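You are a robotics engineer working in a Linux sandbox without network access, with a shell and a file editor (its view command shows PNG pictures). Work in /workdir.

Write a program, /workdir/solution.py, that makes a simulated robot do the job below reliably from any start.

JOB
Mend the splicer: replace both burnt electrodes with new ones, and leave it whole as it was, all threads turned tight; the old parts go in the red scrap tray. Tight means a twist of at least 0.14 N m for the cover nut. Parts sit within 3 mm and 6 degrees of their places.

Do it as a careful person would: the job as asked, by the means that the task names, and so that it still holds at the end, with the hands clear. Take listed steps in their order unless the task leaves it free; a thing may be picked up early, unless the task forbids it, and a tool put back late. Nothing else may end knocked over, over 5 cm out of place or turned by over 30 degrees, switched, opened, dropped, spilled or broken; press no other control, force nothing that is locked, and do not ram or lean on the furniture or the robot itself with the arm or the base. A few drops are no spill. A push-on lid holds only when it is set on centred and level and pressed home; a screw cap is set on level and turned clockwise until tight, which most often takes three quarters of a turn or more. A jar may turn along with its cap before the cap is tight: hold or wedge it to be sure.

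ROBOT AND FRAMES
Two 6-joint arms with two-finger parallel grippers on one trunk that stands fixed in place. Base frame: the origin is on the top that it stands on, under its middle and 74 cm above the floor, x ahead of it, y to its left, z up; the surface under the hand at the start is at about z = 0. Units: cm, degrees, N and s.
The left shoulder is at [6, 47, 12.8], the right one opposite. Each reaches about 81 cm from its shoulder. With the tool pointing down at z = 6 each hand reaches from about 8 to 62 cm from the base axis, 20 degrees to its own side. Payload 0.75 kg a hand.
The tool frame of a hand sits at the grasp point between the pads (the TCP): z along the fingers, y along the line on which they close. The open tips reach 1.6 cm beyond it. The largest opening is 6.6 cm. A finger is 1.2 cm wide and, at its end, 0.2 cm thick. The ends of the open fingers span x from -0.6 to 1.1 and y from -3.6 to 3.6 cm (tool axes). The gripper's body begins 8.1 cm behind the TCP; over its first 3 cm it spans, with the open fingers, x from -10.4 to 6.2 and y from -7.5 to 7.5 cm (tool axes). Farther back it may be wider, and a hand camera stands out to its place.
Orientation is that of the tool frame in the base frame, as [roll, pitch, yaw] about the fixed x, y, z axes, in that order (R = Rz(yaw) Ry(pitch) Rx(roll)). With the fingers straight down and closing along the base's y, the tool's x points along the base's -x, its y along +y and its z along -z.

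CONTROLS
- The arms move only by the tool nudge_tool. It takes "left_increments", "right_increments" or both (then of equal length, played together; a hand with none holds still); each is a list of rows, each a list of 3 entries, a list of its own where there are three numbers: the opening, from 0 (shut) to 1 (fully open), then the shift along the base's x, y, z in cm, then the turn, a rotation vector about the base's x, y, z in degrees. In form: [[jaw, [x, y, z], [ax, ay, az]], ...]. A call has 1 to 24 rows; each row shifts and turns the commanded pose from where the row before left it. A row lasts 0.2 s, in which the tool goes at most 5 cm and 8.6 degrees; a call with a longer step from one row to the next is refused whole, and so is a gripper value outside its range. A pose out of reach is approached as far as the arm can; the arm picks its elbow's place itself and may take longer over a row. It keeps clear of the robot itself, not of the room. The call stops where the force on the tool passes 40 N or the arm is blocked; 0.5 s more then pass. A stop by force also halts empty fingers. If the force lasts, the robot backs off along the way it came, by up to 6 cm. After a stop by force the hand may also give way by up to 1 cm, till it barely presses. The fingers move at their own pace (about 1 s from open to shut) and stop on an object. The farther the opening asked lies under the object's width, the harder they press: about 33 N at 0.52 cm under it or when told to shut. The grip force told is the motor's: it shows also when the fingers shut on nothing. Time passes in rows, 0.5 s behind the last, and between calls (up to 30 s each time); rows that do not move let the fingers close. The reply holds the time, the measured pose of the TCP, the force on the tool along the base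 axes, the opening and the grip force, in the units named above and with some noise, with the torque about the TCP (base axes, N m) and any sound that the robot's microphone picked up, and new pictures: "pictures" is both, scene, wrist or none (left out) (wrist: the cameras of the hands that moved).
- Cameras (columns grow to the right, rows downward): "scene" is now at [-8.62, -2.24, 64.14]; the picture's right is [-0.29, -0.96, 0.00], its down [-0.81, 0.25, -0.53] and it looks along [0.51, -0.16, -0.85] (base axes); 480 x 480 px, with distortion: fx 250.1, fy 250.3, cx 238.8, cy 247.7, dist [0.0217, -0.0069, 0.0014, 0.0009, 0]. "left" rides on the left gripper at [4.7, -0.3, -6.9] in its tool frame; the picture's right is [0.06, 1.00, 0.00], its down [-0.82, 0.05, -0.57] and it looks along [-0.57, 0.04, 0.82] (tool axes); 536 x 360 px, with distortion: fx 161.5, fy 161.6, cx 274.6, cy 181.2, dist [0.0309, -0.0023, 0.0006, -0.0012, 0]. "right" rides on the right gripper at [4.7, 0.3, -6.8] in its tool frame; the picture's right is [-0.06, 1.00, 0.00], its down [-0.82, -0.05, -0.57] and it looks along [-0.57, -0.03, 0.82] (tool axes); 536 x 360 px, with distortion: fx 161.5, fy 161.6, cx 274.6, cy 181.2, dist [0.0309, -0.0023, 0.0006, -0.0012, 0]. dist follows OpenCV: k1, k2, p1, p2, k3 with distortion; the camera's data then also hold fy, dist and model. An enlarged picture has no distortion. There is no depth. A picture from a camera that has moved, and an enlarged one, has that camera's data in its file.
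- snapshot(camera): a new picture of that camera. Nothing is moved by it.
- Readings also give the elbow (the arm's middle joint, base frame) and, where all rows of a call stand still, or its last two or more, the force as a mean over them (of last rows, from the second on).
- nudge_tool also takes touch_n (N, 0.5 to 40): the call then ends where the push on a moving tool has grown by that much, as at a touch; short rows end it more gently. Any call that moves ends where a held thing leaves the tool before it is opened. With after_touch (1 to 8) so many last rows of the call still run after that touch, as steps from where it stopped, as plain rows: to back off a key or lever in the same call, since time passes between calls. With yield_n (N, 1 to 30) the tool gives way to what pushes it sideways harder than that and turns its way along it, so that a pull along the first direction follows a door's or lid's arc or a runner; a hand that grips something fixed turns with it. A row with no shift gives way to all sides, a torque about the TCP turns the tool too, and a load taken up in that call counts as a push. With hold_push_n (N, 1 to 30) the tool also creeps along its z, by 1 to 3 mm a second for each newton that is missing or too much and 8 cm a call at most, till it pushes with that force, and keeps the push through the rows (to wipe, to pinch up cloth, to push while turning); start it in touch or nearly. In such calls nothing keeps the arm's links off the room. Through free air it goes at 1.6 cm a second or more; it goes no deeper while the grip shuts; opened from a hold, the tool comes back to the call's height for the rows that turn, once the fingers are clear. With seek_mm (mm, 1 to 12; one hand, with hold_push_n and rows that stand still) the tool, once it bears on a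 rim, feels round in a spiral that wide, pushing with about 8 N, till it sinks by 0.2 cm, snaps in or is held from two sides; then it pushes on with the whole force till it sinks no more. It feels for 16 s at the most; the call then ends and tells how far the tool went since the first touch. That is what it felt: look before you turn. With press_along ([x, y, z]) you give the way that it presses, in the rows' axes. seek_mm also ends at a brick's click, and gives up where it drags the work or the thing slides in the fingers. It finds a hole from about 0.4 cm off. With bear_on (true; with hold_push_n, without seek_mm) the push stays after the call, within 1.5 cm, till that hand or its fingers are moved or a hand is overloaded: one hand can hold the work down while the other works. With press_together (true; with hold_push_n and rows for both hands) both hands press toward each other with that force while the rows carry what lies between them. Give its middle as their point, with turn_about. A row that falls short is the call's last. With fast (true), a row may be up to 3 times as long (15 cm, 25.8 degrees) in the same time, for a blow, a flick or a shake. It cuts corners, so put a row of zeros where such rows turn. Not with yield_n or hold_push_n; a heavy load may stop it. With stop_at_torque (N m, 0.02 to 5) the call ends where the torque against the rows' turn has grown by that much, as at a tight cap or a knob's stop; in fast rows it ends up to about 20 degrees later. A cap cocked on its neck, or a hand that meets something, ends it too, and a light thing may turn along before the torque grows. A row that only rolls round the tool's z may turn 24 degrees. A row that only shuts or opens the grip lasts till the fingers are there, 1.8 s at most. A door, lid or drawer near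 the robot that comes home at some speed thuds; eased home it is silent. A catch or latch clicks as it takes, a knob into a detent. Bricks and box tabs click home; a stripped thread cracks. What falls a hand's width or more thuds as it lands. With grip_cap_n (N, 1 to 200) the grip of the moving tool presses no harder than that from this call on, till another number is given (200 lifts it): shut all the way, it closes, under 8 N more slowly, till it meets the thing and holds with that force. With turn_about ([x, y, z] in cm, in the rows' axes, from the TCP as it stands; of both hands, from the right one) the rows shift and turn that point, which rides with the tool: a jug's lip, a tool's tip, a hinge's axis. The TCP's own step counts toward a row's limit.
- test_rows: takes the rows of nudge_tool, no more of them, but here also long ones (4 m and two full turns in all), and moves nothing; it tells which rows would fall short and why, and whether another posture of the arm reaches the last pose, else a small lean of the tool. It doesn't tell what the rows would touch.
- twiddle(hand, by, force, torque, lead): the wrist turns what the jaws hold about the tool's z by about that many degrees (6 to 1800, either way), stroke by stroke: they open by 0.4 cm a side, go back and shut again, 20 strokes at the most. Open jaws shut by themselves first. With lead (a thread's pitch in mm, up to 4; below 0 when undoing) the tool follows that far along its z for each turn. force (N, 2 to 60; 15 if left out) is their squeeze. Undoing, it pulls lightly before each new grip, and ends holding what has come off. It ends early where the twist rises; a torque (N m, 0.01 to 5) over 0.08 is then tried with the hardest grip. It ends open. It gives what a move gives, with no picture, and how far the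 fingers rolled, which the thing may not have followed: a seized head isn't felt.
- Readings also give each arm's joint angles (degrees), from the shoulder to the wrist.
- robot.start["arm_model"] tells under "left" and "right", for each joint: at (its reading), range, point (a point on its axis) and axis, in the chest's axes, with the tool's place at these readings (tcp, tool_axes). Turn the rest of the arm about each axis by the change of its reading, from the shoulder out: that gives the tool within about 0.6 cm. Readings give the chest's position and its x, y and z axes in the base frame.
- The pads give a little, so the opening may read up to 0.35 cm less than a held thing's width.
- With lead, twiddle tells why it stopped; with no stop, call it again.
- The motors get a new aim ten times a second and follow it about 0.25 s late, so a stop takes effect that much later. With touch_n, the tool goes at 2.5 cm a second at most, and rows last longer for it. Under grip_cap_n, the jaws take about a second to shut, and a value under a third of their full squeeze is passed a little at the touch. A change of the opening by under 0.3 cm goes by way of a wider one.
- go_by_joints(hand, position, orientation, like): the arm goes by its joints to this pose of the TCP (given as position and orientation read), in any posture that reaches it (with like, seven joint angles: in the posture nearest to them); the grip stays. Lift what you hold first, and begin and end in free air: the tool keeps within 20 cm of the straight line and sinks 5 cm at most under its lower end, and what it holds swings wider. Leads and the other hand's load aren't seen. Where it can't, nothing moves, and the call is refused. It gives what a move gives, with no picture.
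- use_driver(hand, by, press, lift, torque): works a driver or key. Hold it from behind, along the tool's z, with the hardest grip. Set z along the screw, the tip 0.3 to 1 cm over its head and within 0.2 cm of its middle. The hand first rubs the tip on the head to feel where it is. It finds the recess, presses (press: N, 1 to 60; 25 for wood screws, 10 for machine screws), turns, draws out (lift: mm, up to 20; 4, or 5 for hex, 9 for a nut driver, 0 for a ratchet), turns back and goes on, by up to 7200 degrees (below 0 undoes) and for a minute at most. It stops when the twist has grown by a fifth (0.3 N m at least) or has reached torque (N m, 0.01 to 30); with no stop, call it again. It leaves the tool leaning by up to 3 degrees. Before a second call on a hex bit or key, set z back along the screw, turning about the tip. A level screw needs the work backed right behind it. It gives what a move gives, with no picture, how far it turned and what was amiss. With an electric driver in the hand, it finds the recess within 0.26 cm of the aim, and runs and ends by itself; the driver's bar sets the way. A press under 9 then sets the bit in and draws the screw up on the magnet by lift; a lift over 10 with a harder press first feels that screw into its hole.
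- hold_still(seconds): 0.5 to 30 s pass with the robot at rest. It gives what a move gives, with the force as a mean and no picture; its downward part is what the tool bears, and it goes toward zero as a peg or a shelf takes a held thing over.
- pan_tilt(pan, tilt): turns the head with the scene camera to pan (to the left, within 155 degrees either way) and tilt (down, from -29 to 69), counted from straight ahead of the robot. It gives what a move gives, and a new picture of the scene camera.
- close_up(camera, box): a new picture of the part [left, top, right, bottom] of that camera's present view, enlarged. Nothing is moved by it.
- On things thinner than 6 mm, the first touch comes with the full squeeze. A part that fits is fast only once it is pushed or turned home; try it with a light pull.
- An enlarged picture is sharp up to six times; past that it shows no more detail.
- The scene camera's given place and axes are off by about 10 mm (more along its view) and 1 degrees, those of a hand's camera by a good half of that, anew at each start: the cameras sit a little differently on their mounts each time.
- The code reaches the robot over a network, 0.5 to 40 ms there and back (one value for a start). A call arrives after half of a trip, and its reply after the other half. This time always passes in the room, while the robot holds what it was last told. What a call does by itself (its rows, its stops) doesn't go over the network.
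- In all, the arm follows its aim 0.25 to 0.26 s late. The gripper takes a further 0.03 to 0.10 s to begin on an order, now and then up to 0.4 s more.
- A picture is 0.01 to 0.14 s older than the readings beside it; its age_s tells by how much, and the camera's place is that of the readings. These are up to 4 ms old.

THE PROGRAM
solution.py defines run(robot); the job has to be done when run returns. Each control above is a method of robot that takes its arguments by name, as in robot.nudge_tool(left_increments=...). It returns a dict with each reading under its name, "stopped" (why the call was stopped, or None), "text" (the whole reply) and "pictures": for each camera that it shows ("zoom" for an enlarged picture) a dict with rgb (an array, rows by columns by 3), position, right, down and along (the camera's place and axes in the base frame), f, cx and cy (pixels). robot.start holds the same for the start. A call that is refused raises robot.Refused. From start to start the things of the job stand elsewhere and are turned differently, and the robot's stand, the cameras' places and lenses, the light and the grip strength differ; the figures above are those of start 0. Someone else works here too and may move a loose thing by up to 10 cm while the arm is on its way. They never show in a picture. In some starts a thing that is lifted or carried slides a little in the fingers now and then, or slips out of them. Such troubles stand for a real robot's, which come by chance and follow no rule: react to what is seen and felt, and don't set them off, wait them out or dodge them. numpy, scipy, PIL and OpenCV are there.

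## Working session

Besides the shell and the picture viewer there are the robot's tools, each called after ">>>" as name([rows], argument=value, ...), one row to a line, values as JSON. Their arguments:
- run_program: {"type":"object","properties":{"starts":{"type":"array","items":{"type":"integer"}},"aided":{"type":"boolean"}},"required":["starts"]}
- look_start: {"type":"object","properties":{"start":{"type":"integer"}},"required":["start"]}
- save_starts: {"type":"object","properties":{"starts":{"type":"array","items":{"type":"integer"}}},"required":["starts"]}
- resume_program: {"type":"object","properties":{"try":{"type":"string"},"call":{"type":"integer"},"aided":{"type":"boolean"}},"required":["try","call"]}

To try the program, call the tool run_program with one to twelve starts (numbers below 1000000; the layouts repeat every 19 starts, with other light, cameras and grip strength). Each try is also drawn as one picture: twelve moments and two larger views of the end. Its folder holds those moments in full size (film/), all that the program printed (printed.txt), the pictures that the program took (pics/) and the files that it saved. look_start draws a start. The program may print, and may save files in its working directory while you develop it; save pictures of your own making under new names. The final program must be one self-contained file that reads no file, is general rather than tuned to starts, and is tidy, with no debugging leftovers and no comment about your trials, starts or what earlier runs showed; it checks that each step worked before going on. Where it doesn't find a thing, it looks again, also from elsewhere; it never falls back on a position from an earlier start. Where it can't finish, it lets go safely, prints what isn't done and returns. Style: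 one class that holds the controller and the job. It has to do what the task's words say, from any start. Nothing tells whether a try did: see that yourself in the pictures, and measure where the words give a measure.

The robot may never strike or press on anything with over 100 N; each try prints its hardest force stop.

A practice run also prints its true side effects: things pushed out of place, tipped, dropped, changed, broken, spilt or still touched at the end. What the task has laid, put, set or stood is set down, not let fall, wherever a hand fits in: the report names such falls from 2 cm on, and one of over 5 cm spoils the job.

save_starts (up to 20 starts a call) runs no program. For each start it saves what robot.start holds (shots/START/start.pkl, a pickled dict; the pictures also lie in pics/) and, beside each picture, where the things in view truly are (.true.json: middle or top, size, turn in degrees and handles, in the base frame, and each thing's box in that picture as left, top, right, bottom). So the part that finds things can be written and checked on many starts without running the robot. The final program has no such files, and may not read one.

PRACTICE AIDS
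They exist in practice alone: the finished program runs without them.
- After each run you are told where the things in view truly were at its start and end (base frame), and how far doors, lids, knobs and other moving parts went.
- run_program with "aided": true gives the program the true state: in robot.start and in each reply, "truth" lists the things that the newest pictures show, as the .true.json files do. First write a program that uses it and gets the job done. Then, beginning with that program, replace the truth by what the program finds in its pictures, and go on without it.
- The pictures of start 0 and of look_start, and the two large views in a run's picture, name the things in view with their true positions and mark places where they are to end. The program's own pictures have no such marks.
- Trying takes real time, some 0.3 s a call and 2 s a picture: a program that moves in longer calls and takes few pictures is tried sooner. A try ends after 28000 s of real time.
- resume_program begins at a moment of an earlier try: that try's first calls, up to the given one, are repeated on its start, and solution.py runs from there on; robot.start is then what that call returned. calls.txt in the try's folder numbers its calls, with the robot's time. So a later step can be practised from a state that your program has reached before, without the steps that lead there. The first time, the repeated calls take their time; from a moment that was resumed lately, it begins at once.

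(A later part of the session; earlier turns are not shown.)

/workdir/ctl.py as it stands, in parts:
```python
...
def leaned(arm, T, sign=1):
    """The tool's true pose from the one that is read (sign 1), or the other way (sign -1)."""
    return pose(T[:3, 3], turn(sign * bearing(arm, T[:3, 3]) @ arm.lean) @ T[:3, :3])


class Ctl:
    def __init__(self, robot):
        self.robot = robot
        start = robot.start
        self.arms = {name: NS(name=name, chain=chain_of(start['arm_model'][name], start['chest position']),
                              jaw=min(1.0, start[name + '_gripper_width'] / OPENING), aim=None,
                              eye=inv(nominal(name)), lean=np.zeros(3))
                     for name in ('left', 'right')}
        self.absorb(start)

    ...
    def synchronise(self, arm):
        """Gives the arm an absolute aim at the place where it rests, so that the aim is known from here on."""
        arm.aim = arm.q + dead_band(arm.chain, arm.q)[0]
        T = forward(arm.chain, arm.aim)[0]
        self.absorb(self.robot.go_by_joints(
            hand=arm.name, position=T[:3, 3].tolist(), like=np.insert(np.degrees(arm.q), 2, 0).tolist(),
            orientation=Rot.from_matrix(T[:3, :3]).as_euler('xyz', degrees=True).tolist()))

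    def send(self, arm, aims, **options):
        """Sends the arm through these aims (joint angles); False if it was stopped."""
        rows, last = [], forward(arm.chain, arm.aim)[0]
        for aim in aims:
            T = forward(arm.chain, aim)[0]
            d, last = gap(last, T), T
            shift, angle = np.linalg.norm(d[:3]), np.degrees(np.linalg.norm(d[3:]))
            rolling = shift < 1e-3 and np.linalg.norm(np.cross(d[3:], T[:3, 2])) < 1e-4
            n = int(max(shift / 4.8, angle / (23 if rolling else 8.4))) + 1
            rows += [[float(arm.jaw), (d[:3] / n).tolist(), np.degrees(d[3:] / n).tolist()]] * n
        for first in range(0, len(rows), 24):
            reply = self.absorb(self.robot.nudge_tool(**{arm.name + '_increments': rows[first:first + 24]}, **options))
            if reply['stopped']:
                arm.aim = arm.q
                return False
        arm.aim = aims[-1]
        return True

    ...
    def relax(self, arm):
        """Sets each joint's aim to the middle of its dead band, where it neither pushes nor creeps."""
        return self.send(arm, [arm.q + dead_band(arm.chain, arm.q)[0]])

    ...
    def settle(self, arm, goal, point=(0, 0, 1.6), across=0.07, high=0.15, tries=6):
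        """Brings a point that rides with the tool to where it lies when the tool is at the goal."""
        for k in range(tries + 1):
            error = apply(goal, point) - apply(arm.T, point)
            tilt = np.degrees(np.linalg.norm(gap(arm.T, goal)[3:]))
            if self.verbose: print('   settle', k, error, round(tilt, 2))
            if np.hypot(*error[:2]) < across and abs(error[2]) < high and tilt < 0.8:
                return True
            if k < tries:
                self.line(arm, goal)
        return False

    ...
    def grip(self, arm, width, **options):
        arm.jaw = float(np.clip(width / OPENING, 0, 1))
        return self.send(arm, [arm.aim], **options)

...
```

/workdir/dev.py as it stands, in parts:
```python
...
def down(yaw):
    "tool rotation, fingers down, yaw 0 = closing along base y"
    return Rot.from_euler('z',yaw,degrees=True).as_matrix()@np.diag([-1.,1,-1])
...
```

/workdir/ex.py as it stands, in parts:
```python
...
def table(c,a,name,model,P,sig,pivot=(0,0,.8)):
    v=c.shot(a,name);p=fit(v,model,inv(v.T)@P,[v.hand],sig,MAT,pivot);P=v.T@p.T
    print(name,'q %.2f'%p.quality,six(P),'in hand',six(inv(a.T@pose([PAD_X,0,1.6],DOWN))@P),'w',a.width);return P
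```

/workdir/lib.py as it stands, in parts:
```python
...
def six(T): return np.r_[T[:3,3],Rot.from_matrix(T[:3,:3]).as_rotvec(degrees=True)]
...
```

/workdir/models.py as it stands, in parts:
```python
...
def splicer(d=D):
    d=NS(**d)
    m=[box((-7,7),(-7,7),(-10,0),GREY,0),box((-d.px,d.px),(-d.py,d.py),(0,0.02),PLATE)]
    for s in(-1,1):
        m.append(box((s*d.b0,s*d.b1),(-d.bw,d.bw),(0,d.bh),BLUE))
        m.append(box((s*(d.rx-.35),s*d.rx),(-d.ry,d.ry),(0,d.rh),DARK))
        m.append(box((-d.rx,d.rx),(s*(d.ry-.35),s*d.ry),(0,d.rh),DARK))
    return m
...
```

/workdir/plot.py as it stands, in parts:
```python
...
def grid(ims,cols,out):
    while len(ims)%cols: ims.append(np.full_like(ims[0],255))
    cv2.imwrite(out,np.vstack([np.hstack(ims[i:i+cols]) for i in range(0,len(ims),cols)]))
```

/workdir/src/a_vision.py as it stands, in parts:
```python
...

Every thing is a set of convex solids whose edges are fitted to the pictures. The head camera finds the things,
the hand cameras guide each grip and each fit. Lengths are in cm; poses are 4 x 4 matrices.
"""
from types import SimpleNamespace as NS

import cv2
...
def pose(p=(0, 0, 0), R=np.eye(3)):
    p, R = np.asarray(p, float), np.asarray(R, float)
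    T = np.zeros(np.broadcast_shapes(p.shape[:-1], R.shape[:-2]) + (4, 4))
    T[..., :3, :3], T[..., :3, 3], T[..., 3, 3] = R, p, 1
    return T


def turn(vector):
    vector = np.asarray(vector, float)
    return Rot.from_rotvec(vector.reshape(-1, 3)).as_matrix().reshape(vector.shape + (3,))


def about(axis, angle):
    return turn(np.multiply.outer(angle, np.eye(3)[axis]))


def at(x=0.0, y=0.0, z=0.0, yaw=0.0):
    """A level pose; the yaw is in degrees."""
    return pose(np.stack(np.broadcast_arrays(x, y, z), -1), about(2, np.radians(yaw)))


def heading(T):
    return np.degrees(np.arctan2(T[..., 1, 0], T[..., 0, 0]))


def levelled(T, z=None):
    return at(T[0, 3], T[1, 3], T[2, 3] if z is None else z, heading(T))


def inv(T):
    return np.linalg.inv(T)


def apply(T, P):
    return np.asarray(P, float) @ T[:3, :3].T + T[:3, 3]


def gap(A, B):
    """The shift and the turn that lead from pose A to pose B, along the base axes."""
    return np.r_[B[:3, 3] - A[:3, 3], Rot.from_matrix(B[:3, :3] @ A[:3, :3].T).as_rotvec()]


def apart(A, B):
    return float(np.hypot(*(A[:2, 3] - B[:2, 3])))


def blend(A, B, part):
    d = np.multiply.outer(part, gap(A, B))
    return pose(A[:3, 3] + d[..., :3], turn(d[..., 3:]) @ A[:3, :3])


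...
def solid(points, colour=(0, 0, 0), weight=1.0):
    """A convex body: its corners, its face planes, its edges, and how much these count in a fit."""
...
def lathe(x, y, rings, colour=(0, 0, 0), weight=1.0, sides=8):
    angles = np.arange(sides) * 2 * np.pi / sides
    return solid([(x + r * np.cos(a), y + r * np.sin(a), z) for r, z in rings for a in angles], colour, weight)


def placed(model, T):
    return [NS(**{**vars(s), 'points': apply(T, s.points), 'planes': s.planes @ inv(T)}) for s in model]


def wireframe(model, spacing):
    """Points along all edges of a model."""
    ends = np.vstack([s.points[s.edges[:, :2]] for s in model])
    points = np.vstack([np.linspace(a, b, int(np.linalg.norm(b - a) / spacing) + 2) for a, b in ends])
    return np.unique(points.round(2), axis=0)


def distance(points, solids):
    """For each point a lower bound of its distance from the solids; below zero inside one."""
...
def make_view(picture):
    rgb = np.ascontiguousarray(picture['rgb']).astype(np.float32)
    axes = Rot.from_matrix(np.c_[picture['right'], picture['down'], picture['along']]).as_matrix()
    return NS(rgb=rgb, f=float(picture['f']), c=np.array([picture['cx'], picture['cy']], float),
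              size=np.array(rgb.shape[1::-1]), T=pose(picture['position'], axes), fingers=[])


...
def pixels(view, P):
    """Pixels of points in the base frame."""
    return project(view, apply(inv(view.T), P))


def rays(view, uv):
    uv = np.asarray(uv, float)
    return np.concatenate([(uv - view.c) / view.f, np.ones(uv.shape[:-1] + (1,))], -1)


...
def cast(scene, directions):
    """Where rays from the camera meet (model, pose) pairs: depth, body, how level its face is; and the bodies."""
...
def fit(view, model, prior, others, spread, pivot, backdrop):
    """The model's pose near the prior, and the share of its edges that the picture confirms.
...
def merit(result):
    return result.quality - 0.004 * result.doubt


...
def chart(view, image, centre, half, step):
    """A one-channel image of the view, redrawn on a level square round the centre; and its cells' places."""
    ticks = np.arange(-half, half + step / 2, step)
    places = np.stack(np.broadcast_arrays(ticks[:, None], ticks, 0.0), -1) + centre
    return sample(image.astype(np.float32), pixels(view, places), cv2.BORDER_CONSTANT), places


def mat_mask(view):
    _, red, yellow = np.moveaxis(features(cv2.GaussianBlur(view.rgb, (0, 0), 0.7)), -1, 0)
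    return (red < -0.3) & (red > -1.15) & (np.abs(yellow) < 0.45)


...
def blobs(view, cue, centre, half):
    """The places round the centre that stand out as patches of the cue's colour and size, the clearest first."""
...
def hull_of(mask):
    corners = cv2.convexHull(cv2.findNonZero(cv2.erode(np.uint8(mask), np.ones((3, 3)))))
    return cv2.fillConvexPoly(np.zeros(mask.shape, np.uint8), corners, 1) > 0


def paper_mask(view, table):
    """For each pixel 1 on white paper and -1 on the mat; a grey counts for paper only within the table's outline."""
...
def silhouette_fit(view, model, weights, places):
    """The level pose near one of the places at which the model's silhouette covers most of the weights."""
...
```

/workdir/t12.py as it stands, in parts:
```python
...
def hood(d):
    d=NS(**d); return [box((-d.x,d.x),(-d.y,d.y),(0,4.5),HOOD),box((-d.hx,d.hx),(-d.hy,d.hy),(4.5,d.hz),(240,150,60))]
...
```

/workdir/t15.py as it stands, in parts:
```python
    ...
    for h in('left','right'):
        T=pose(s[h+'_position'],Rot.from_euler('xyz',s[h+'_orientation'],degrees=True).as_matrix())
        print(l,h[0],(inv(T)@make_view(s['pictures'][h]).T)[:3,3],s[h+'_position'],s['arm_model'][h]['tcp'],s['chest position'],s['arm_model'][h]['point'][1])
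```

View /workdir/pics/m_h2.png

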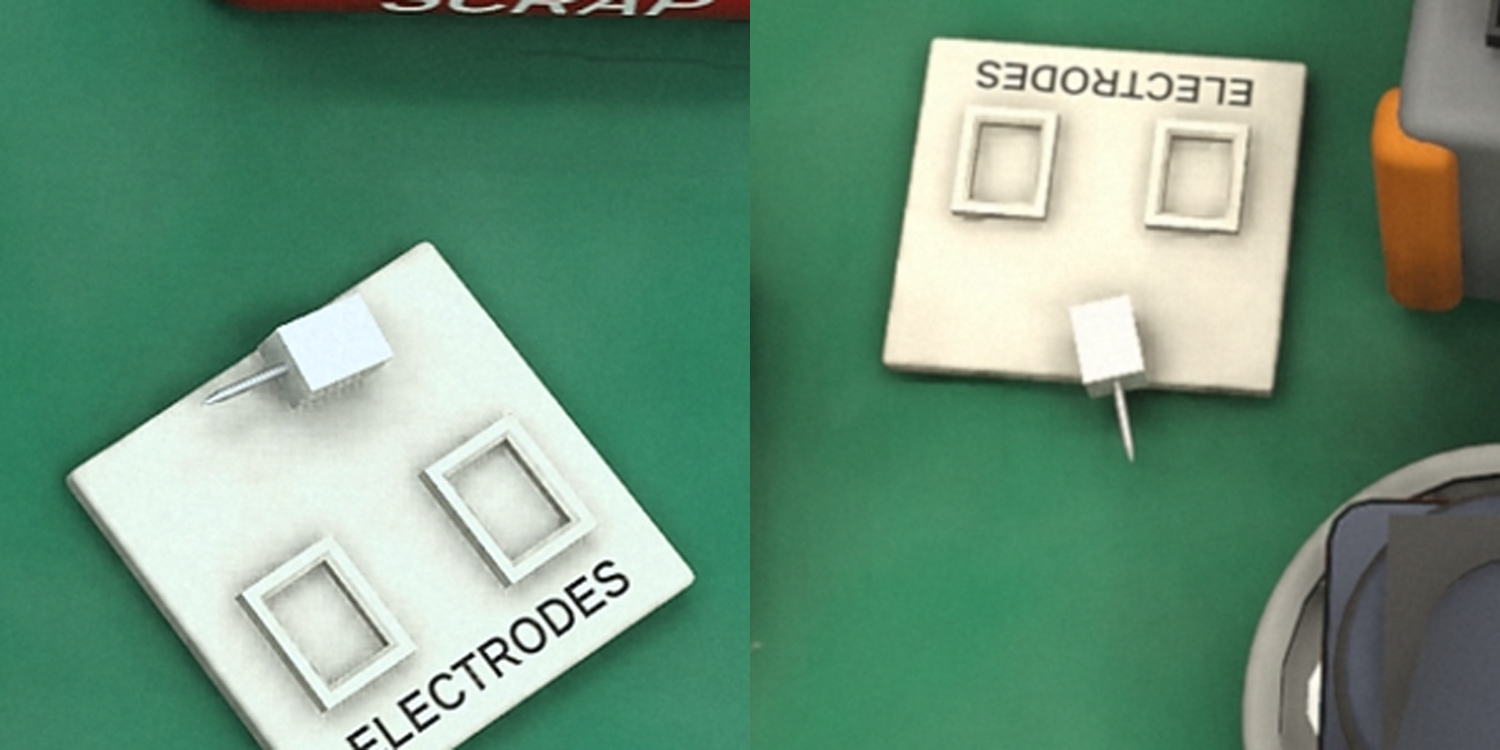

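```bash
cd /workdir; cat > src/b_things.py <<'E'
# ---------------------------------------------------------------- the things

MAT, GREY, DARK, PLATE, BLACK = (65, 160, 115), (160, 163, 165), (62, 62, 64), (88, 88, 88), (30, 32, 30)
BLUE, BRASS, GREEN, ORANGE, RED = (55, 90, 210), (235, 190, 50), (20, 160, 50), (235, 140, 55), (200, 45, 45)
WHITE, CREAM, STEEL, BROWN, SOOT = (245, 245, 240), (190, 190, 180), (185, 185, 185), (170, 105, 70), (50, 35, 30)
DECK_HEIGHT = 10.0
THREAD_PITCH, THREAD_LENGTH = 0.1, 0.5
DOWN = np.diag([-1.0, 1.0, -1.0])
TIPS = np.array([0.3, 0.0, 1.6])


def tips(x, y, z, yaw, lean=0.0):
    """The tool's pose with the middle between its finger tips at this place; it leans about its closing line."""
    return at(x, y, z, yaw) @ pose(R=about(1, np.radians(lean)) @ DOWN) @ pose(-TIPS)


def fingers(width):
    """Both fingers in the tool's frame, each as its end and its root."""
    end = np.array([(0.8, 0, 1.6), (0.8, 0.153, 1.6), (-0.2, 0, 1.6), (-0.2, 0.153, 1.6)])
    root = np.array([(1.75, 0.508, -3.4), (1.75, 2.43, -3.4), (-2.03, 0.508, -3.4), (-2.03, 2.43, -3.4)])
    cut = end + 0.4 * (root - end)
    return [solid((corners + [0, width / 2, 0]) * [1, side, 1], BLACK, weight)
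            for side in (-1, 1) for corners, weight in ((np.r_[end, cut], 1), (np.r_[cut, root], 0))]


def thing(name, model, colour, size, patch, turns, bulk=None, **more):
    """A thing whose pose T is given in the frame of what it is on (None for the table).

    It is found by a patch of this colour and size, and looks the same when turned by turns degrees. The hand keeps
    clear of its bulk.
    """
    bulk = bulk or [solid(np.vstack([s.points for s in model]))]
    corners = np.vstack([s.points for s in bulk])
    return NS(name=name, model=model, bulk=bulk, radius=np.hypot(*corners[:, :2].T).max(), foot=corners[:, 2].min(),
              turns=turns, T=None, on=None, cue=NS(colour=colour, size=size, patch=np.array(patch, float)), **more)


def where(item):
    """The pose of a thing or a hand in the base frame; the table's frame is the base frame."""
    return np.eye(4) if item is None else where(item.on) @ item.T


def make_splicer():
    """The body, with its origin in the middle of the deck, the guide pins at -x and the studs at +x."""
    model = [box(7, 7, (-DECK_HEIGHT, 0), GREY, 0), box(4.9, 4.5, (0, 0.02), PLATE)]
    for s in (-1, 1):
        model += [box((s * 2.27, s * 4.6), 0.9, (0, 0.8), BLUE), box((s * 0.4, s * 1.7), 0.42, (0, 0.55), WHITE),
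                  box((s * 5.25, s * 5.6), 5.2, (0, 0.47), DARK), box(5.6, (s * 4.85, s * 5.2), (0, 0.47), DARK),
                  lathe(1.8, s * 2.7, [(0.3, 0), (0.3, 2.0), (0.2, 2.22)], STEEL, 0),
                  lathe(-1.8, s * 2.7, [(0.25, 0), (0.25, 2.4), (0.15, 2.6)], STEEL, 0)]
        for a in (-1, 1):
            model += [box((a * 0.7, a * 0.9), (s * 1.6, s * 3.8), (0, 0.3), BRASS),
                      box(0.9, (s * 2.7 + a * 0.9, s * 2.7 + a * 1.1), (0, 0.3), BRASS),
                      lathe(s * 6.6, a * 6.6, [(0.85, -DECK_HEIGHT), (0.85, -0.6)], ORANGE, 0)]
    bulk = [box(7.5, 7.5, (-DECK_HEIGHT, 0.8)), box(2.1, 3, (0, 2.6))]
    return thing('splicer', model, BLUE, 7.0, (0, 0, 0.8), 180, bulk)


def make_tray():
    rim = [(a * x, b * y) for a in (-1, 1) for b in (-1, 1) for x, y in ((6, 3.6), (5.74, 4.24), (5.1, 4.5))]
    model = [solid([(x, y, z) for x, y in rim for z in (0, 2.5)], RED)]
    return thing('scrap tray', model, RED, 10.0, (0, 0, 1.5), 180, floor=0.4)


def make_holder():
    return thing('electrode holder', [box(4, 3.6, (0, 0.6), CREAM)], WHITE, 7.5, (0, 0, 0.6), 180, floor=0.6)


def make_leaflet():
    """A leaning board on two props and a foot."""
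    board = [(x, y + thick, z) for x in (-21, 21) for y, z in ((-9.65, 0), (3.6, 26.5)) for thick in (0, 0.3)]
    props = [(x, y, z) for x in (-12.7, 12.7) for y, z in ((-9.3, 0), (9.0, 0), (2.5, 23.0))]
    model = [solid(board, WHITE), solid(props, WHITE), box(21, 9.65, (0, 0.3), WHITE)]
    return thing('leaflet', model, WHITE, 30.0, (0, 0, 13), 360, model)


def make_mast():
    """The mast of the robot's head, with its foot plate."""
    foot = lathe(0, 0, [(3.6, 0), (3.6, 0.01)]).points
    return [solid(np.vstack([foot, foot + [-24, 0, 55]])), lathe(0, 0, [(5.8, 0), (5.8, 2.5)])]


def part(name, model, colour, size, patch, turns, seat, grasps, opening, width, entry, **more):
    """A part of the splicer. Its seat is given in the splicer's frame and its grasps in its own. The fingers come
    with this opening and hold it at this width; it meets its guides when it is entry above its seat."""
    return thing(name, model, colour, size, patch, turns, seat=seat, grasps=grasps, opening=opening, width=width,
                 entry=entry, **{'squeeze': 200, 'makeshifts': [], **more})


def make_hood():
    model = [box(5.2, 4.8, (0, 4.5), (85, 85, 85)), box(2.52, 0.7, (4.5, 5.75), ORANGE)]
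    return part('wind hood', model, ORANGE, 2.6, (0, 0, 5.75), 180, at(), [tips(0, 0, 4.75, yaw) for yaw in (0, 180)],
                3.4, 1.32, 0.6, bulk=model)


def make_bridge():
    model = [box((-2.5, -1.1), 3.6, (0, 0.95), GREEN), box((-1.1, 0.58), 0.7, (0.2, 0.95), GREEN)]
    return part('mirror bridge', model, GREEN, 3.0, (-1.4, 0, 0.95), 360, at(z=1.7),
                [tips(-0.25, 0, 0.2, yaw) for yaw in (0, 180)], 2.6, 1.28, 0.9)


def make_nut(name, side):
    model = [lathe(0, 0, [(1.015, 1.77), (1.015, 1.8)], (225, 225, 225), sides=16),
             lathe(0, 0, [(1.09, 0.8), (1.09, 1.55), (1.0, 1.77)], (100, 100, 100), 0, 16),
             lathe(0, 0, [(0.75, 0), (0.75, 0.8)], (100, 100, 100), 0)]
    grasps = [at(yaw=yaw) @ tips(-TIPS[0], 0, 0.88, 0) for yaw in range(0, 360, 90)]
    return part(name, model, WHITE, 2.0, (0, 0, 1.8), 0, at(1.8, side * 2.7, 1.7), grasps, 3.3, 2.04, 0.55,
                bulk=[lathe(0, 0, [(1.15, 0), (1.15, 1.8)])])


def make_cover(name, side):
    model = [box((s * 0.97, s * 2.68), 1.1, (0, 1.7), BRASS) for s in (-1, 1)] + [box(0.97, 1.1, (1.3, 1.7), BRASS)]
    return part(name, model, BRASS, 3.2, (0, 0, 1.7), 180, at(0, side * 2.7, 0, 90 - 90 * side),
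                [tips(0, 0, 0.8, yaw) for yaw in (90, -90)], 6.6, 5.22, 2.6)


def make_electrode(name, side, block, needle):
    """A block with a needle toward its -y. It is held lengthwise, above the needle; where the hand has no room for
    that, a makeshift grasp (askew or leaning) brings it to a better place first."""
    point = [(r * np.cos(a), y, 0.62 + r * np.sin(a))
             for a in np.arange(6) * np.pi / 3 for r, y in ((0.09, -0.8), (0.09, -2.05), (0.04, -2.4))]
    model = [box(0.6, 0.8, (0, 1.2), block), solid(point, needle)]
    makeshifts = [(abs(askew) / 8 + abs(lean) / 12, tips(0, 0, height, yaw + askew, lean))
                  for yaw, height, most in ((0, 0.92, 10), (90, 0.6, 40), (180, 0.92, 10), (270, 0.6, 40))
                  for askew in range(-most, most + 1, 10) for lean in (-32, -24, -14, 0, 14, 24, 32)]
    return part(name, model, block, 1.5, (0, 0, 1.2), 360, at(0, side * 2.7, 0, 90 - 90 * side),
                [tips(0, 0, 0.88, yaw) for yaw in (0, 180)], 2.3, 1.51, 0.6, bulk=model, squeeze=20,
                makeshifts=makeshifts)


E
cat > src/c_arm.py <<'E'
# ---------------------------------------------------------------- the arms

JOINTS = [0, 1, 3, 4, 5, 6]
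UPPER_ARM, BEND, FOREARM, WRIST = 30.596, np.radians(11.23), 30.0, 19.98
LIMITS = np.radians([(-170, -100, 25, -170, 10, -171), (170, 68, 175, 170, 123, 171)])
FULL_OPENING = 6.6
HAND = wireframe([box(3.5, 7.5, (-11.1, -8.1)), box((-10.4, -3.5), 2.3, (-13.5, -8.1)),
                  box((3.5, 6.4), 2.3, (-11, -6.3)), box(2.3, 5.5, (-8.1, -5.5))], 3.0)


def make_arm(name, side, start):
    """An arm. Its joint angles q are counted alike for both arms: waist, shoulder, elbow, forearm, pitch, roll."""
    axes = np.transpose([(0.06 * side, 0.998, 0), (-0.817, 0.049 * side, -0.575), (-0.574, 0.035 * side, 0.818)])
    shoulder = np.add(start['arm_model'][name]['point'][1], start['chest position'])
    return NS(name=name, on=None, shoulder=shoulder, signs=np.array([-side, 1, 1, -side, 1, -side]),
              home=pose((shoulder[0] + 28, shoulder[1], 33), DOWN), lean=np.zeros(3), jaw=1.0,
              eye=pose((4.7, -0.3 * side, -6.8), Rot.from_matrix(axes).as_matrix()),
              lens=make_view(start['pictures'][name]))


def forward(arm, q):
    """The tool's pose as it is read, the elbow and the wrist."""
    waist, shoulder, elbow, twist, pitch, roll = np.moveaxis(q, -1, 0)
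    first = arm.shoulder + UPPER_ARM * (about(2, waist) @ about(1, shoulder + BEND))[..., 2]
    forearm = about(2, waist) @ about(1, shoulder + elbow)
    second = first + FOREARM * forearm[..., 2]
    R = forearm @ about(2, twist) @ about(1, pitch) @ about(2, roll)
    return pose(second + WRIST * R[..., 2], R), first, second


def inverse(arm, T):
    """The joint angles at which the tool's pose is read as T; they break the limits where T is out of reach."""
    x, y, z = np.moveaxis(T[..., :3, 3] - WRIST * T[..., :3, 2] - arm.shoulder, -1, 0)
    waist, out = np.arctan2(y, x), np.hypot(x, y)
    fold = np.arccos(np.clip((out ** 2 + z ** 2 - UPPER_ARM ** 2 - FOREARM ** 2) / (2 * UPPER_ARM * FOREARM), -1, 1))
    upper = np.arctan2(out, z) - np.arctan2(FOREARM * np.sin(fold), UPPER_ARM + FOREARM * np.cos(fold))
    M = (about(2, waist) @ about(1, upper + fold)).swapaxes(-1, -2) @ T[..., :3, :3]
    return np.stack([waist, upper - BEND, fold + BEND, np.arctan2(M[..., 1, 2], M[..., 0, 2]),
                     np.arccos(np.clip(M[..., 2, 2], -1, 1)), np.arctan2(M[..., 2, 1], -M[..., 2, 0])], -1)


def reachable(q):
    return ((q > LIMITS[0]) & (q < LIMITS[1])).all(-1)


def polar(arm, p):
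    """How far from the shoulder's axis a point lies, and in which direction."""
    x, y, _ = np.moveaxis(p - arm.shoulder, -1, 0)
    return np.hypot(x, y), np.arctan2(y, x)


def leaned(arm, T, sign=1):
    """The tool's true pose from the one that is read (sign 1), or the other way (sign -1)."""
    _, bearing = polar(arm, T[..., :3, 3])
    return pose(T[..., :3, 3], turn(sign * about(2, bearing) @ arm.lean) @ T[..., :3, :3])


def solve(arm, T):
    return inverse(arm, leaned(arm, T, -1))


def backed(T, height):
    """The tool's pose drawn back along its fingers."""
    return T @ pose((0, 0, -height))


def dead_band(arm, q):
    """The middle and half the width of the range in which each joint's aim may lie without moving the joint."""
    reach, _ = polar(arm, forward(arm, q)[0][:3, 3])
    return (np.radians([0, -0.021 * reach, -0.5, 0, 0, 0]),
            np.radians([0.12, 0.1 + 0.015 * reach, 0.47, 0.18, 0.3, 0.13]))


def joint_path(corners):
    """Joint angles in small steps along straight lines through the corners."""
    steps = np.radians([3, 3, 4, 6, 6, 7])
    return np.vstack([corners[0]] + [np.linspace(a, b, int(np.abs((b - a) / steps).max()) + 2)[1:]
                                     for a, b in zip(corners, corners[1:])])


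def raised(arm, q, height, most):
    """Corners of a path from q up to the height, with the tool upright, and from there in to a reach of most."""
    p = forward(arm, q)[0][:3, 3]
    reach, bearing = polar(arm, p)
    reach = np.clip(reach, 21, [99, most])
    upright = at(arm.shoulder[0] + reach * np.cos(bearing), arm.shoulder[1] + reach * np.sin(bearing),
                 max(p[2], height), np.degrees(bearing - q[5])) @ pose(R=DOWN)
    corners = solve(arm, upright)
    corners[:, 5] = q[5]
    return list(corners[reachable(corners)])


def strain(arm, T):
    """How awkward tool poses are: far out, close to the arm's own foot, or with the wrist wound up."""
    q = solve(arm, np.stack([T, backed(T, HOVER)]))
    reach, _ = polar(arm, T[..., :3, 3])
    body, _ = polar(arm, backed(T, 8.1)[..., :3, 3])
    cost = ((reach - 32).clip(0) / 13) ** 4 + ((20 - body).clip(0) / 2) ** 2 + (q[0, ..., 5] / np.radians(160)) ** 4
    return np.where(reachable(q).all(0) & (body > 15), cost, np.inf)


def clearance(arm, q, width, load, solids):
    """For each row of joint angles the room left between the solids and the arm with its load (points in the
    tool's frame); below zero where they come too close, or the hand to the table."""
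    T, elbow, wrist = forward(arm, q)
    T = leaned(arm, T)
    ends = np.vstack([wireframe(fingers(width), 1.5), load])
    tool = np.vstack([ends, HAND]) @ T[:, :3, :3].swapaxes(1, 2) + T[:, None, :3, 3]
    links = np.concatenate([np.linspace(a, b, 8, axis=1) for a, b in (
        (np.broadcast_to(arm.shoulder, elbow.shape), elbow), (elbow, wrist), (wrist, backed(T, 13)[:, :3, 3]))], 1)
    margins = np.repeat([0.25, 0.8, 3.8], [len(ends), len(HAND), links.shape[1]])
    room = (distance(np.concatenate([tool, links], 1), solids) - margins).min(1)
    return np.where(tool[:, len(ends):, 2].min(1) > 1.5, room, -9.0)


def as_rows(arm, aims, longest=(4.8, 8.4, 23.0)):
    """The rows of nudge_tool that lead from the arm's present aim through these; longest holds a row's most for
    a shift, a turn and a mere roll."""
    poses, rows = forward(arm, np.vstack([arm.aim, aims]))[0], []
    for A, B in zip(poses, poses[1:]):
        d = gap(A, B)
        shift, angle = np.linalg.norm(d[:3]), np.degrees(np.linalg.norm(d[3:]))
        rolling = shift < 1e-3 and np.linalg.norm(np.cross(d[3:], B[:3, 2])) < 1e-4
        n = int(max(shift / longest[0], angle / longest[2 if rolling else 1])) + 1
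        rows += [[float(arm.jaw), (d[:3] / n).tolist(), np.degrees(d[3:] / n).tolist()]] * n
    return rows


E
cat > src/d_job.py <<'E'
# ---------------------------------------------------------------- the controller and the job

HOVER, NEAR = 5.0, 1.6
LOST, ROUGH, FINE = (2.0, 1.5, 4.0, 5.0), (1.0, 0.4, 0.8, 4.0), (0.2, 0.2, 0.7, 1.5)
CONFIRMED = 0.5
TRIES = 7
NO_LOAD = np.zeros((0, 3))


class Setback(Exception):
    """A step did not work out."""


class SplicerRepair:
    def __init__(self, robot):
        self.robot = robot
        self.arms = [make_arm('left', 1, robot.start), make_arm('right', -1, robot.start)]
        self.absorb(robot.start)
        self.splicer, self.tray, self.holder, self.leaflet = make_splicer(), make_tray(), make_holder(), make_leaflet()
        self.hood, self.bridge = make_hood(), make_bridge()
        sides = (('first', 1), ('second', -1))
        self.nuts = [make_nut(f'{which} cover nut', side) for which, side in sides]
        self.covers = [make_cover(f'{which} electrode cover', side) for which, side in sides]
        self.burnt = [make_electrode(f'{which} burnt electrode', side, BROWN, SOOT) for which, side in sides]
        self.new = [make_electrode(f'{which} new electrode', side, WHITE, WHITE) for which, side in sides]
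        fitted = [self.hood, self.bridge, *self.nuts, *self.covers, *self.burnt]
        for item in fitted:
            item.on, item.T = self.splicer, item.seat
        self.things = [self.leaflet, self.splicer, self.tray, self.holder, *self.new, *fitted]
        self.mast = make_mast()
        self.head = self.table = None
        self.head_error = np.zeros(3)

    # ------------------------------------------------------------ moving an arm

    def absorb(self, reply):
        for arm in self.arms:
            R = Rot.from_euler('xyz', reply[arm.name + '_orientation'], degrees=True).as_matrix()
            read = pose(reply[arm.name + '_position'], R)
            arm.q, arm.T = inverse(arm, read), leaned(arm, read)
            arm.width, arm.twist = reply[arm.name + '_gripper_width'], reply[arm.name + '_torque'][2]
        return reply

    def synchronise(self, arm):
        """Gives the arm an absolute aim at the place where it rests, so that the aim is known from here on."""
        aim = arm.q + dead_band(arm, arm.q)[0]
        T = forward(arm, aim)[0]
        try:
            self.absorb(self.robot.go_by_joints(
                hand=arm.name, position=T[:3, 3].tolist(),
                orientation=Rot.from_matrix(T[:3, :3]).as_euler('xyz', degrees=True).tolist(),
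                like=np.insert(np.degrees(arm.q) * arm.signs, 2, 0).tolist()))
            arm.aim = aim
        except self.robot.Refused:
            arm.aim = arm.q

    def send(self, arm, aims, **options):
        """Sends the arm through these aims (joint angles). False if a twist stopped it, as was asked for."""
        rows = as_rows(arm, aims)
        for first in range(0, len(rows), 24):
            reply = self.absorb(self.robot.nudge_tool(**{arm.name + '_increments': rows[first:first + 24]}, **options))
            if reply['stopped']:
                self.synchronise(arm)
                if 'stop_at_torque' in options and 'torque' in reply['stopped']:
                    return False
                raise Setback(f'the {arm.name} arm was stopped: {reply["stopped"]}')
        arm.aim = aims[-1]
        return True

    def follow(self, arm, path):
        """Moves through these joint angles, with each joint's aim a dead band ahead of it."""
        path = np.vstack([arm.q, path])
        sides = np.sign(np.diff(path, axis=0)) * (np.ptp(path, axis=0) > np.radians(0.04))
        bands = [dead_band(arm, q) for q in path]
        self.send(arm, [q + middle + side * half
                        for q, (middle, half), side in zip(path, bands, np.vstack([0.8 * sides[0], sides]))])
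        if np.linalg.norm(forward(arm, path[-1])[0][:3, 3] - arm.T[:3, 3]) > 1.2:
            self.synchronise(arm)
            raise Setback(f'the {arm.name} hand did not get to where it was sent')

    def line(self, arm, goal, step=1.5):
        d = gap(arm.T, goal)
        n = int(max(np.linalg.norm(d[:3]) / step, np.degrees(np.linalg.norm(d[3:])) / 6)) + 1
        path = solve(arm, blend(arm.T, goal, np.arange(1, n + 1) / n))
        if not (np.abs(path - LIMITS.mean(0)) < np.ptp(LIMITS, axis=0) / 2 + np.radians(2)).all():
            raise Setback(f'a place is out of the {arm.name} arm\'s reach')
        self.follow(arm, path)

    def relax(self, arm):
        """Sets each joint's aim to the middle of its dead band, where it neither pushes nor creeps."""
        self.send(arm, [arm.q + dead_band(arm, arm.q)[0]])

    def roll(self, arm, angle, rate=22.0, **options):
        """Turns the hand alone to this angle of its last joint, by rate degrees a row."""
        goal = np.r_[arm.aim[:5], np.radians(angle)]
        n = int(np.degrees(abs(goal[5] - arm.aim[5])) / rate) + 1
        return self.send(arm, np.linspace(arm.aim, goal, n + 1)[1:], **options)

    def settle(self, arm, goal, point=TIPS, within=0.07):
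        """Brings a point that rides with the tool to where it lies when the tool is at the goal."""
        for attempt in range(9):
            error = apply(goal, point) - apply(arm.T, point)
            turned = np.degrees(np.linalg.norm(gap(arm.T, goal)[3:]))
            if max(np.hypot(*error[:2]) / within, abs(error[2]) / 0.13, turned / 0.8) < 1 + max(attempt - 4, 0) / 4:
                return
            self.line(arm, goal)
        raise Setback(f'the {arm.name} hand does not come to its place')

    def lower(self, arm, goal, step=0.4):
        """Goes to the goal in short stages and stops where the tool lags behind; how far it is then left short."""
        start, way = arm.T, goal[:3, 3] - arm.T[:3, 3]
        n = int(np.linalg.norm(way) / step) + 1
        way /= np.linalg.norm(way)
        for stage in blend(start, goal, np.arange(1, n + 1) / n):
            self.line(arm, stage, 0.25)
            if (stage[:3, 3] - arm.T[:3, 3]) @ way > 0.25:
                break
        self.relax(arm)
        return (goal[:3, 3] - arm.T[:3, 3]) @ way

    def open(self, arm, width):
        if abs(arm.jaw * FULL_OPENING - width) > 0.01:
            arm.jaw = width / FULL_OPENING
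            self.send(arm, [arm.aim])

    def shut(self, arm, item, slack=0.2):
        arm.jaw = 0.0
        self.send(arm, [arm.aim], grip_cap_n=item.squeeze)
        if abs(arm.width - item.width) > slack:
            raise Setback(f'the fingers did not get hold of the {item.name}')

    # ------------------------------------------------------------ planning

    def load_of(self, arm):
        return next((item for item in self.things if item.on is arm), None)

    def known(self):
        return [item for item in self.things if item.T is not None and (item.on is None or item.on.T is not None)]

    def obstacles(self, *spared):
        """The solids to keep clear of. Sparing the splicer spares what sits in it."""
        return self.mast + [s for item in self.known() if item not in spared and item.on not in self.arms
                            and not (item.on is self.splicer and item.on in spared)
                            for s in placed(item.bulk, where(item))]

    def cost(self, arm, T, width, load, solids):
        """How awkward and how cramped these tool poses are, and the way down to them; infinite where they fail."""
        cost = strain(arm, T)
        able = np.isfinite(cost)
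        if able.any():
            room = np.minimum(*(clearance(arm, solve(arm, backed(T[able], height)), width, load, solids)
                                for height in (0, HOVER)))
            cost[able] += np.where(room > 0, (2.5 - room).clip(0) ** 2, np.inf)
        return cost

    def route(self, arm, goal):
        """A low joint path to the goal that keeps well clear of all things; None if there is none."""
        item, end, solids = self.load_of(arm), solve(arm, goal), self.obstacles()
        load = apply(item.T, wireframe(item.bulk, 2.0)) if item else NO_LOAD
        best, lowest = None, np.inf
        for height in (0, 14, 18, 22, 26, 30, 34):
            for most in (60, 44, 32):
                path = joint_path([arm.q, *raised(arm, arm.q, height, most),
                                   *raised(arm, end, height, most)[::-1], end])
                room = clearance(arm, path, arm.width, load, solids)
                cost = ((3.5 - room).clip(0) ** 2).sum() + 0.05 * len(path) + 0.05 * height
                if room.min() > min(room[0], room[-1], 0.3) - 0.3 and cost < lowest:
                    best, lowest = path, cost
                if room.min() > min(room[0], room[-1], 3.5) - 0.1:
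                    return best
        return best

    def travel(self, arm, goal):
        """Takes one arm to a goal in free air, with the other out of the way at its home."""
        self.make_way(arm)
        path = self.route(arm, goal)
        if path is None or not reachable(path[-1]):
            raise Setback(f'there is no free way for the {arm.name} arm')
        self.follow(arm, path[1:])

    def make_way(self, arm=None):
        for other in self.arms:
            if other is not arm and np.linalg.norm(other.T[:3, 3] - other.home[:3, 3]) > 2:
                path = self.route(other, other.home)
                if path is None:
                    raise Setback(f'there is no free way home for the {other.name} arm')
                self.follow(other, path[1:])

    def can_approach(self, arm, goal):
        """Whether there is a way to the goal on which the arm also keeps clear of the robot itself."""
        self.make_way(arm)
        path = self.route(arm, backed(goal, HOVER))
        if path is None:
            return False
        aims = np.vstack([path[np.linspace(0, len(path) - 1, 14).astype(int)[1:]], solve(arm, backed(goal, -0.3))])
        rows = as_rows(arm, aims, (50, 120, 120))
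        return 'fall short' not in self.robot.test_rows(**{arm.name + '_increments': rows})['text']

    def places(self, item, carrier):
        """Where a part may be put, in the frame of what carries it: its seat, the tray's floor or the free mat."""
        if carrier is self.splicer:
            return item.seat[None]
        if carrier is self.tray:
            return at(np.repeat([-2.6, 2.6], 8), 0, carrier.floor, np.tile(np.arange(0, 360, 45), 2))
        spots = self.table.places[::3, ::3][self.table.room[::3, ::3] > item.radius + 2.5]
        spots = spots[distance(spots + [0, 0, 0.2], self.obstacles(item)) > item.radius + 5]
        x, y, _ = np.repeat(spots, 4, 0).T
        return at(x, y, 0, np.tile([0, 90, 180, 270], len(spots)))

    def put_costs(self, arm, item, grasp, carrier, places):
        T = where(carrier) @ places @ grasp
        cost = self.cost(arm, T, item.opening, apply(inv(grasp), wireframe(item.bulk, 2.0)),
                         self.obstacles(item, carrier))
        reach, _ = polar(arm, T[:, :3, 3])
        away = np.linalg.norm(T[:, :2, 3] - self.splicer.T[:2, 3], axis=1)
        return cost + (((26 - reach).clip(0) / 3) ** 2 + away / 15 if carrier is None else 0)

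    def carries(self, item, grasps, carrier, places, onward=0.0):
        """The ways to take a part to one of the places; grasps holds pairs of a cost and a grasp."""
        if item.on in self.arms:
            picks = [(0.0, item.on, inv(item.T))]
        else:
            T, solids = where(item) @ np.array([grasp for _, grasp in grasps]), self.obstacles(item, item.on)
            picks = [(cost + extra, arm, grasp) for arm in self.arms
                     for cost, (extra, grasp) in zip(self.cost(arm, T, item.opening, NO_LOAD, solids), grasps)]
        ways = []
        for cost, arm, grasp in sorted(picks, key=lambda pick: pick[0])[:30]:
            costs = cost + onward + (self.put_costs(arm, item, grasp, carrier, places) if cost < np.inf else 0)
            if np.min(costs, initial=np.inf) < np.inf:
                ways.append(NS(cost=costs.min(), arm=arm, grasp=grasp, carrier=carrier, place=places[costs.argmin()]))
        return sorted(ways, key=lambda way: way.cost)

    def ways(self, item, carrier):
        """The ways to take a part to its goal, or to a spot on the mat from which it can get there; best first."""
        grasps, places = [(0.0, grasp) for grasp in item.grasps], self.places(item, carrier)
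        ways = self.carries(item, grasps, carrier, places)
        yield from (way for way in ways if way.cost < 8)
        ways = [way for way in ways if way.cost >= 8]
        if carrier is not None:
            spots = self.places(item, None)
            onward = np.min([self.put_costs(arm, item, grasp, None, spots)
                             + self.put_costs(arm, item, grasp, carrier, places).min()
                             for arm in self.arms for grasp in item.grasps], axis=0)
            best = np.argsort(onward)[:500]
            ways += self.carries(item, grasps + item.makeshifts, None, spots[best], onward[best] + 2)
        yield from sorted(ways, key=lambda way: way.cost)

    def plan(self, item, carrier):
        for way in self.ways(item, carrier):
            if item.on is way.arm or self.can_approach(way.arm, where(item) @ way.grasp):
                return way
        raise Setback(f'there is no way to take the {item.name} to its place')

    # ------------------------------------------------------------ looking

    def look(self, arm, point=None, zoom=2.0):
        """An enlarged picture round a point, from a hand's camera or (arm None) from the head's."""
        lens = arm.lens if arm else self.head
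        if arm:
            lens.T = arm.T @ arm.eye
        half = lens.size / 2 / zoom
        middle = np.clip(pixels(lens, apply(arm.T, (0.3, 0, 6)) if point is None else point), half, lens.size - half)
        reply = self.robot.close_up(camera=arm.name if arm else 'scene',
                                    box=np.r_[middle - half, middle + half].astype(int).tolist())
        view = make_view(reply['pictures']['zoom'])
        view.T = lens.T
        if arm:
            view.fingers = [(fingers(arm.width), arm.T)]
        return view

    def match(self, view, item, prior, spread, loose=None):
        """Fits a thing along with all that sits on it, but for the part that may be loose."""
        riders = [other for other in self.known() if other.on is item and other is not loose] \
            if item.T is not None else [other for other in self.things if other.on is item]
        model = item.model + [s for other in riders for s in placed(other.model, other.T)]
        others = [(other.model, where(other)) for other in self.known()
                  if other is not item and other not in riders and other not in (self.tray, self.leaflet)
                  and apart(where(other), prior) < other.radius + item.radius + 4]
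        backdrop = RED if item.on is self.tray else MAT
        spread = spread if item.turns else (*spread[:2], 0.3, 0.3)
        return fit(view, model, prior, others + view.fingers, spread, item.cue.patch, backdrop)

    def track(self, view, item, spread, loose=None):
        """Updates a thing's pose from a picture; False if the picture does not confirm it."""
        result = self.match(view, item, where(item), spread, loose)
        if result.quality > CONFIRMED:
            item.T = inv(where(item.on)) @ result.T
        return result.quality > CONFIRMED

    def support(self, item, place):
        """What a thing would rest on at a place, and how high."""
        for carrier in (self.holder, self.tray):
            if carrier.T is not None and item.radius < 3 and \
                    distance(np.array([*place[:2], carrier.T[2, 3] + 0.3]), placed(carrier.bulk, carrier.T)) < 0:
                return carrier, carrier.T[2, 3] + carrier.floor
        return None, -item.foot

    def candidates(self, view, item, cue, centre, half):
        """The places in a picture at which a thing's patch may be, the likeliest first."""
        places = blobs(view, cue, np.array([*centre[:2], cue.patch[2] - item.foot]), half)
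        cells = np.round(places[:, :2] - self.table.places[0, 0, :2]).astype(int).clip(0, len(self.table.top) - 1)
        keep = self.table.top[cells[:, 0], cells[:, 1]]
        directions = rays(view, pixels(view, places))
        keep &= np.isinf(cast([(self.leaflet.model, inv(view.T) @ self.leaflet.T)], directions)[0])
        for other in self.known():
            if other is not item and other.cue.size == cue.size and other.on not in (item, self.splicer):
                keep &= np.linalg.norm(places[:, :2] - where(other)[:2, 3], axis=1) > 1.2
        places = places[keep]
        away = 0 if item.T is None else np.linalg.norm(places[:, :2] - where(item)[:2, 3], axis=1)
        return places[np.argsort(np.arange(len(places)) + np.minimum(away, 12))]

    def find(self, arm, item, centre, half, spread=(0.4, 0.3, 0.8, 12.0)):
        """Searches round the centre for a thing, with a hand's camera or the head's; False if it is not seen."""
        wide = self.look(arm, centre, 1.0)
        cue = self.hood.cue if self.hood.on is item else item.cue
        turns = 360 if item is self.splicer and self.hood.on is not item else item.turns
        yaws = (0 if item.T is None else heading(where(item))) + np.arange(-turns / 2, turns / 2 + (not turns), 30)
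        best = NS(quality=CONFIRMED, doubt=0.0, T=None)
        for place in self.candidates(wide, item, cue, centre, half)[:10]:
            carrier, height = self.support(item, place)
            width = wide.f * item.radius / np.linalg.norm(place - wide.T[:3, 3])
            view = self.look(arm, place, np.clip(wide.size[1] / (3.5 * width), 1.0, 2.0 if arm else 6.0))
            for yaw in yaws:
                prior = at(*place[:2], height, yaw) @ at(*-cue.patch[:2])
                result = self.match(view, item, prior, (spread[0] + cue.size / 12, *spread[1:]))
                if merit(result) > merit(best):
                    best, best.carrier = result, carrier
            if best.quality > 0.8:
                break
        if best.T is not None:
            item.on, item.T = best.carrier, inv(where(best.carrier)) @ best.T
        return best.T is not None

    def vantage(self, arm, point):
        """A pose in free air from which a hand's camera sees the point; None if there is none."""
        back, yaw = (grid.ravel() for grid in np.meshgrid([4, 9, 14, 20, 27], np.arange(0, 360, 20)))
        T = tips(point[0] - back * np.cos(np.radians(yaw)), point[1] - back * np.sin(np.radians(yaw)),
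                 point[2] + 3 + back / 4, yaw)
        cost = self.cost(arm, T, FULL_OPENING, NO_LOAD, self.obstacles()) + back / 2
        return backed(T[cost.argmin()], HOVER) if cost.min() < np.inf else None

    def search(self, item):
        """Looks for a thing with the head's camera, and then with the hands' from one place after another."""
        middle = self.table.places[self.table.top].mean(0)
        self.make_way()
        if self.find(None, item, middle, 75):
            return
        points = self.table.places[10::20, 10::20][self.table.top[10::20, 10::20]]
        last = middle if item.T is None else where(item)[:3, 3] * [1, 1, 0]
        for point in [last, *sorted(points, key=lambda point: np.linalg.norm(point - last))[:10]]:
            for arm in sorted(self.arms, key=lambda arm: polar(arm, point)[0]):
                goal = None if self.load_of(arm) else self.vantage(arm, point + [0, 0, 12])
                if goal is not None:
                    self.open(arm, FULL_OPENING)
                    self.travel(arm, goal)
                    if self.find(arm, item, point, 18):
                        return
                    break
        raise Setback(f'the {item.name} is nowhere to be seen')

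    def survey(self, things):
        """Charts the table with the head's camera and finds these things on it."""
        self.make_way()
        self.head = make_view(self.robot.pan_tilt(pan=0, tilt=69)['pictures']['scene'])
        self.head.T[:3, 3] -= self.head_error
        view = self.look(None, np.zeros(3), 1.0)
        mat, places = chart(view, mat_mask(view), np.array([10.0, 0.0, 0.0]), 70, 1.0)
        top = hull_of(mat > 0.5)
        self.table = NS(places=places, top=top, room=cv2.distanceTransform(np.uint8(mat > 0.3), cv2.DIST_L2, 5))
        self.leaflet.T = silhouette_fit(view, self.leaflet.model, paper_mask(view, places[top]),
                                        places[::8, ::8][top[::8, ::8]])
        for item in things:
            if item is self.holder:
                self.find(None, item, places[top].mean(0), 75)
            else:
                self.search(item)

    def observe(self, arm, item, spread):
        """Updates the pose of a thing before the hand, and of what it sits on. If it is not where it was, the hand's
        camera searches round that place."""
        view = self.look(arm)
        root = self.splicer if item.on is self.splicer else item
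        if spread is ROUGH:
            for other in (self.tray, self.holder):
                if other is not item and other.T is not None and apart(other.T, where(item)) < 10:
                    self.track(view, other, ROUGH)
        seen = self.track(view, root, spread, None if spread is ROUGH else item)
        if not seen and not (spread is ROUGH and self.find(arm, root, where(root)[:3, 3], 13)):
            raise Setback(f'the {root.name} is not where it was')
        if root is self.splicer:
            self.level(arm, view)
        if root is not item and not self.track(view, item, (0.25, 0.2, 1.5, 3.0)):
            raise Setback(f'the {item.name} is not seen in the splicer')

    def level(self, arm, view):
        """Corrects the hand's lean by the splicer's tilt as this view showed it, since the splicer stands level."""
        change = np.cross(self.splicer.T[:3, 2], [0, 0, 1])
        correction = pose(arm.T[:3, 3], turn(change)) @ pose(-arm.T[:3, 3])
        arm.lean = arm.lean + about(2, -polar(arm, arm.T[:3, 3])[1]) @ change
        arm.T, view.T, self.splicer.T = correction @ arm.T, correction @ view.T, correction @ self.splicer.T
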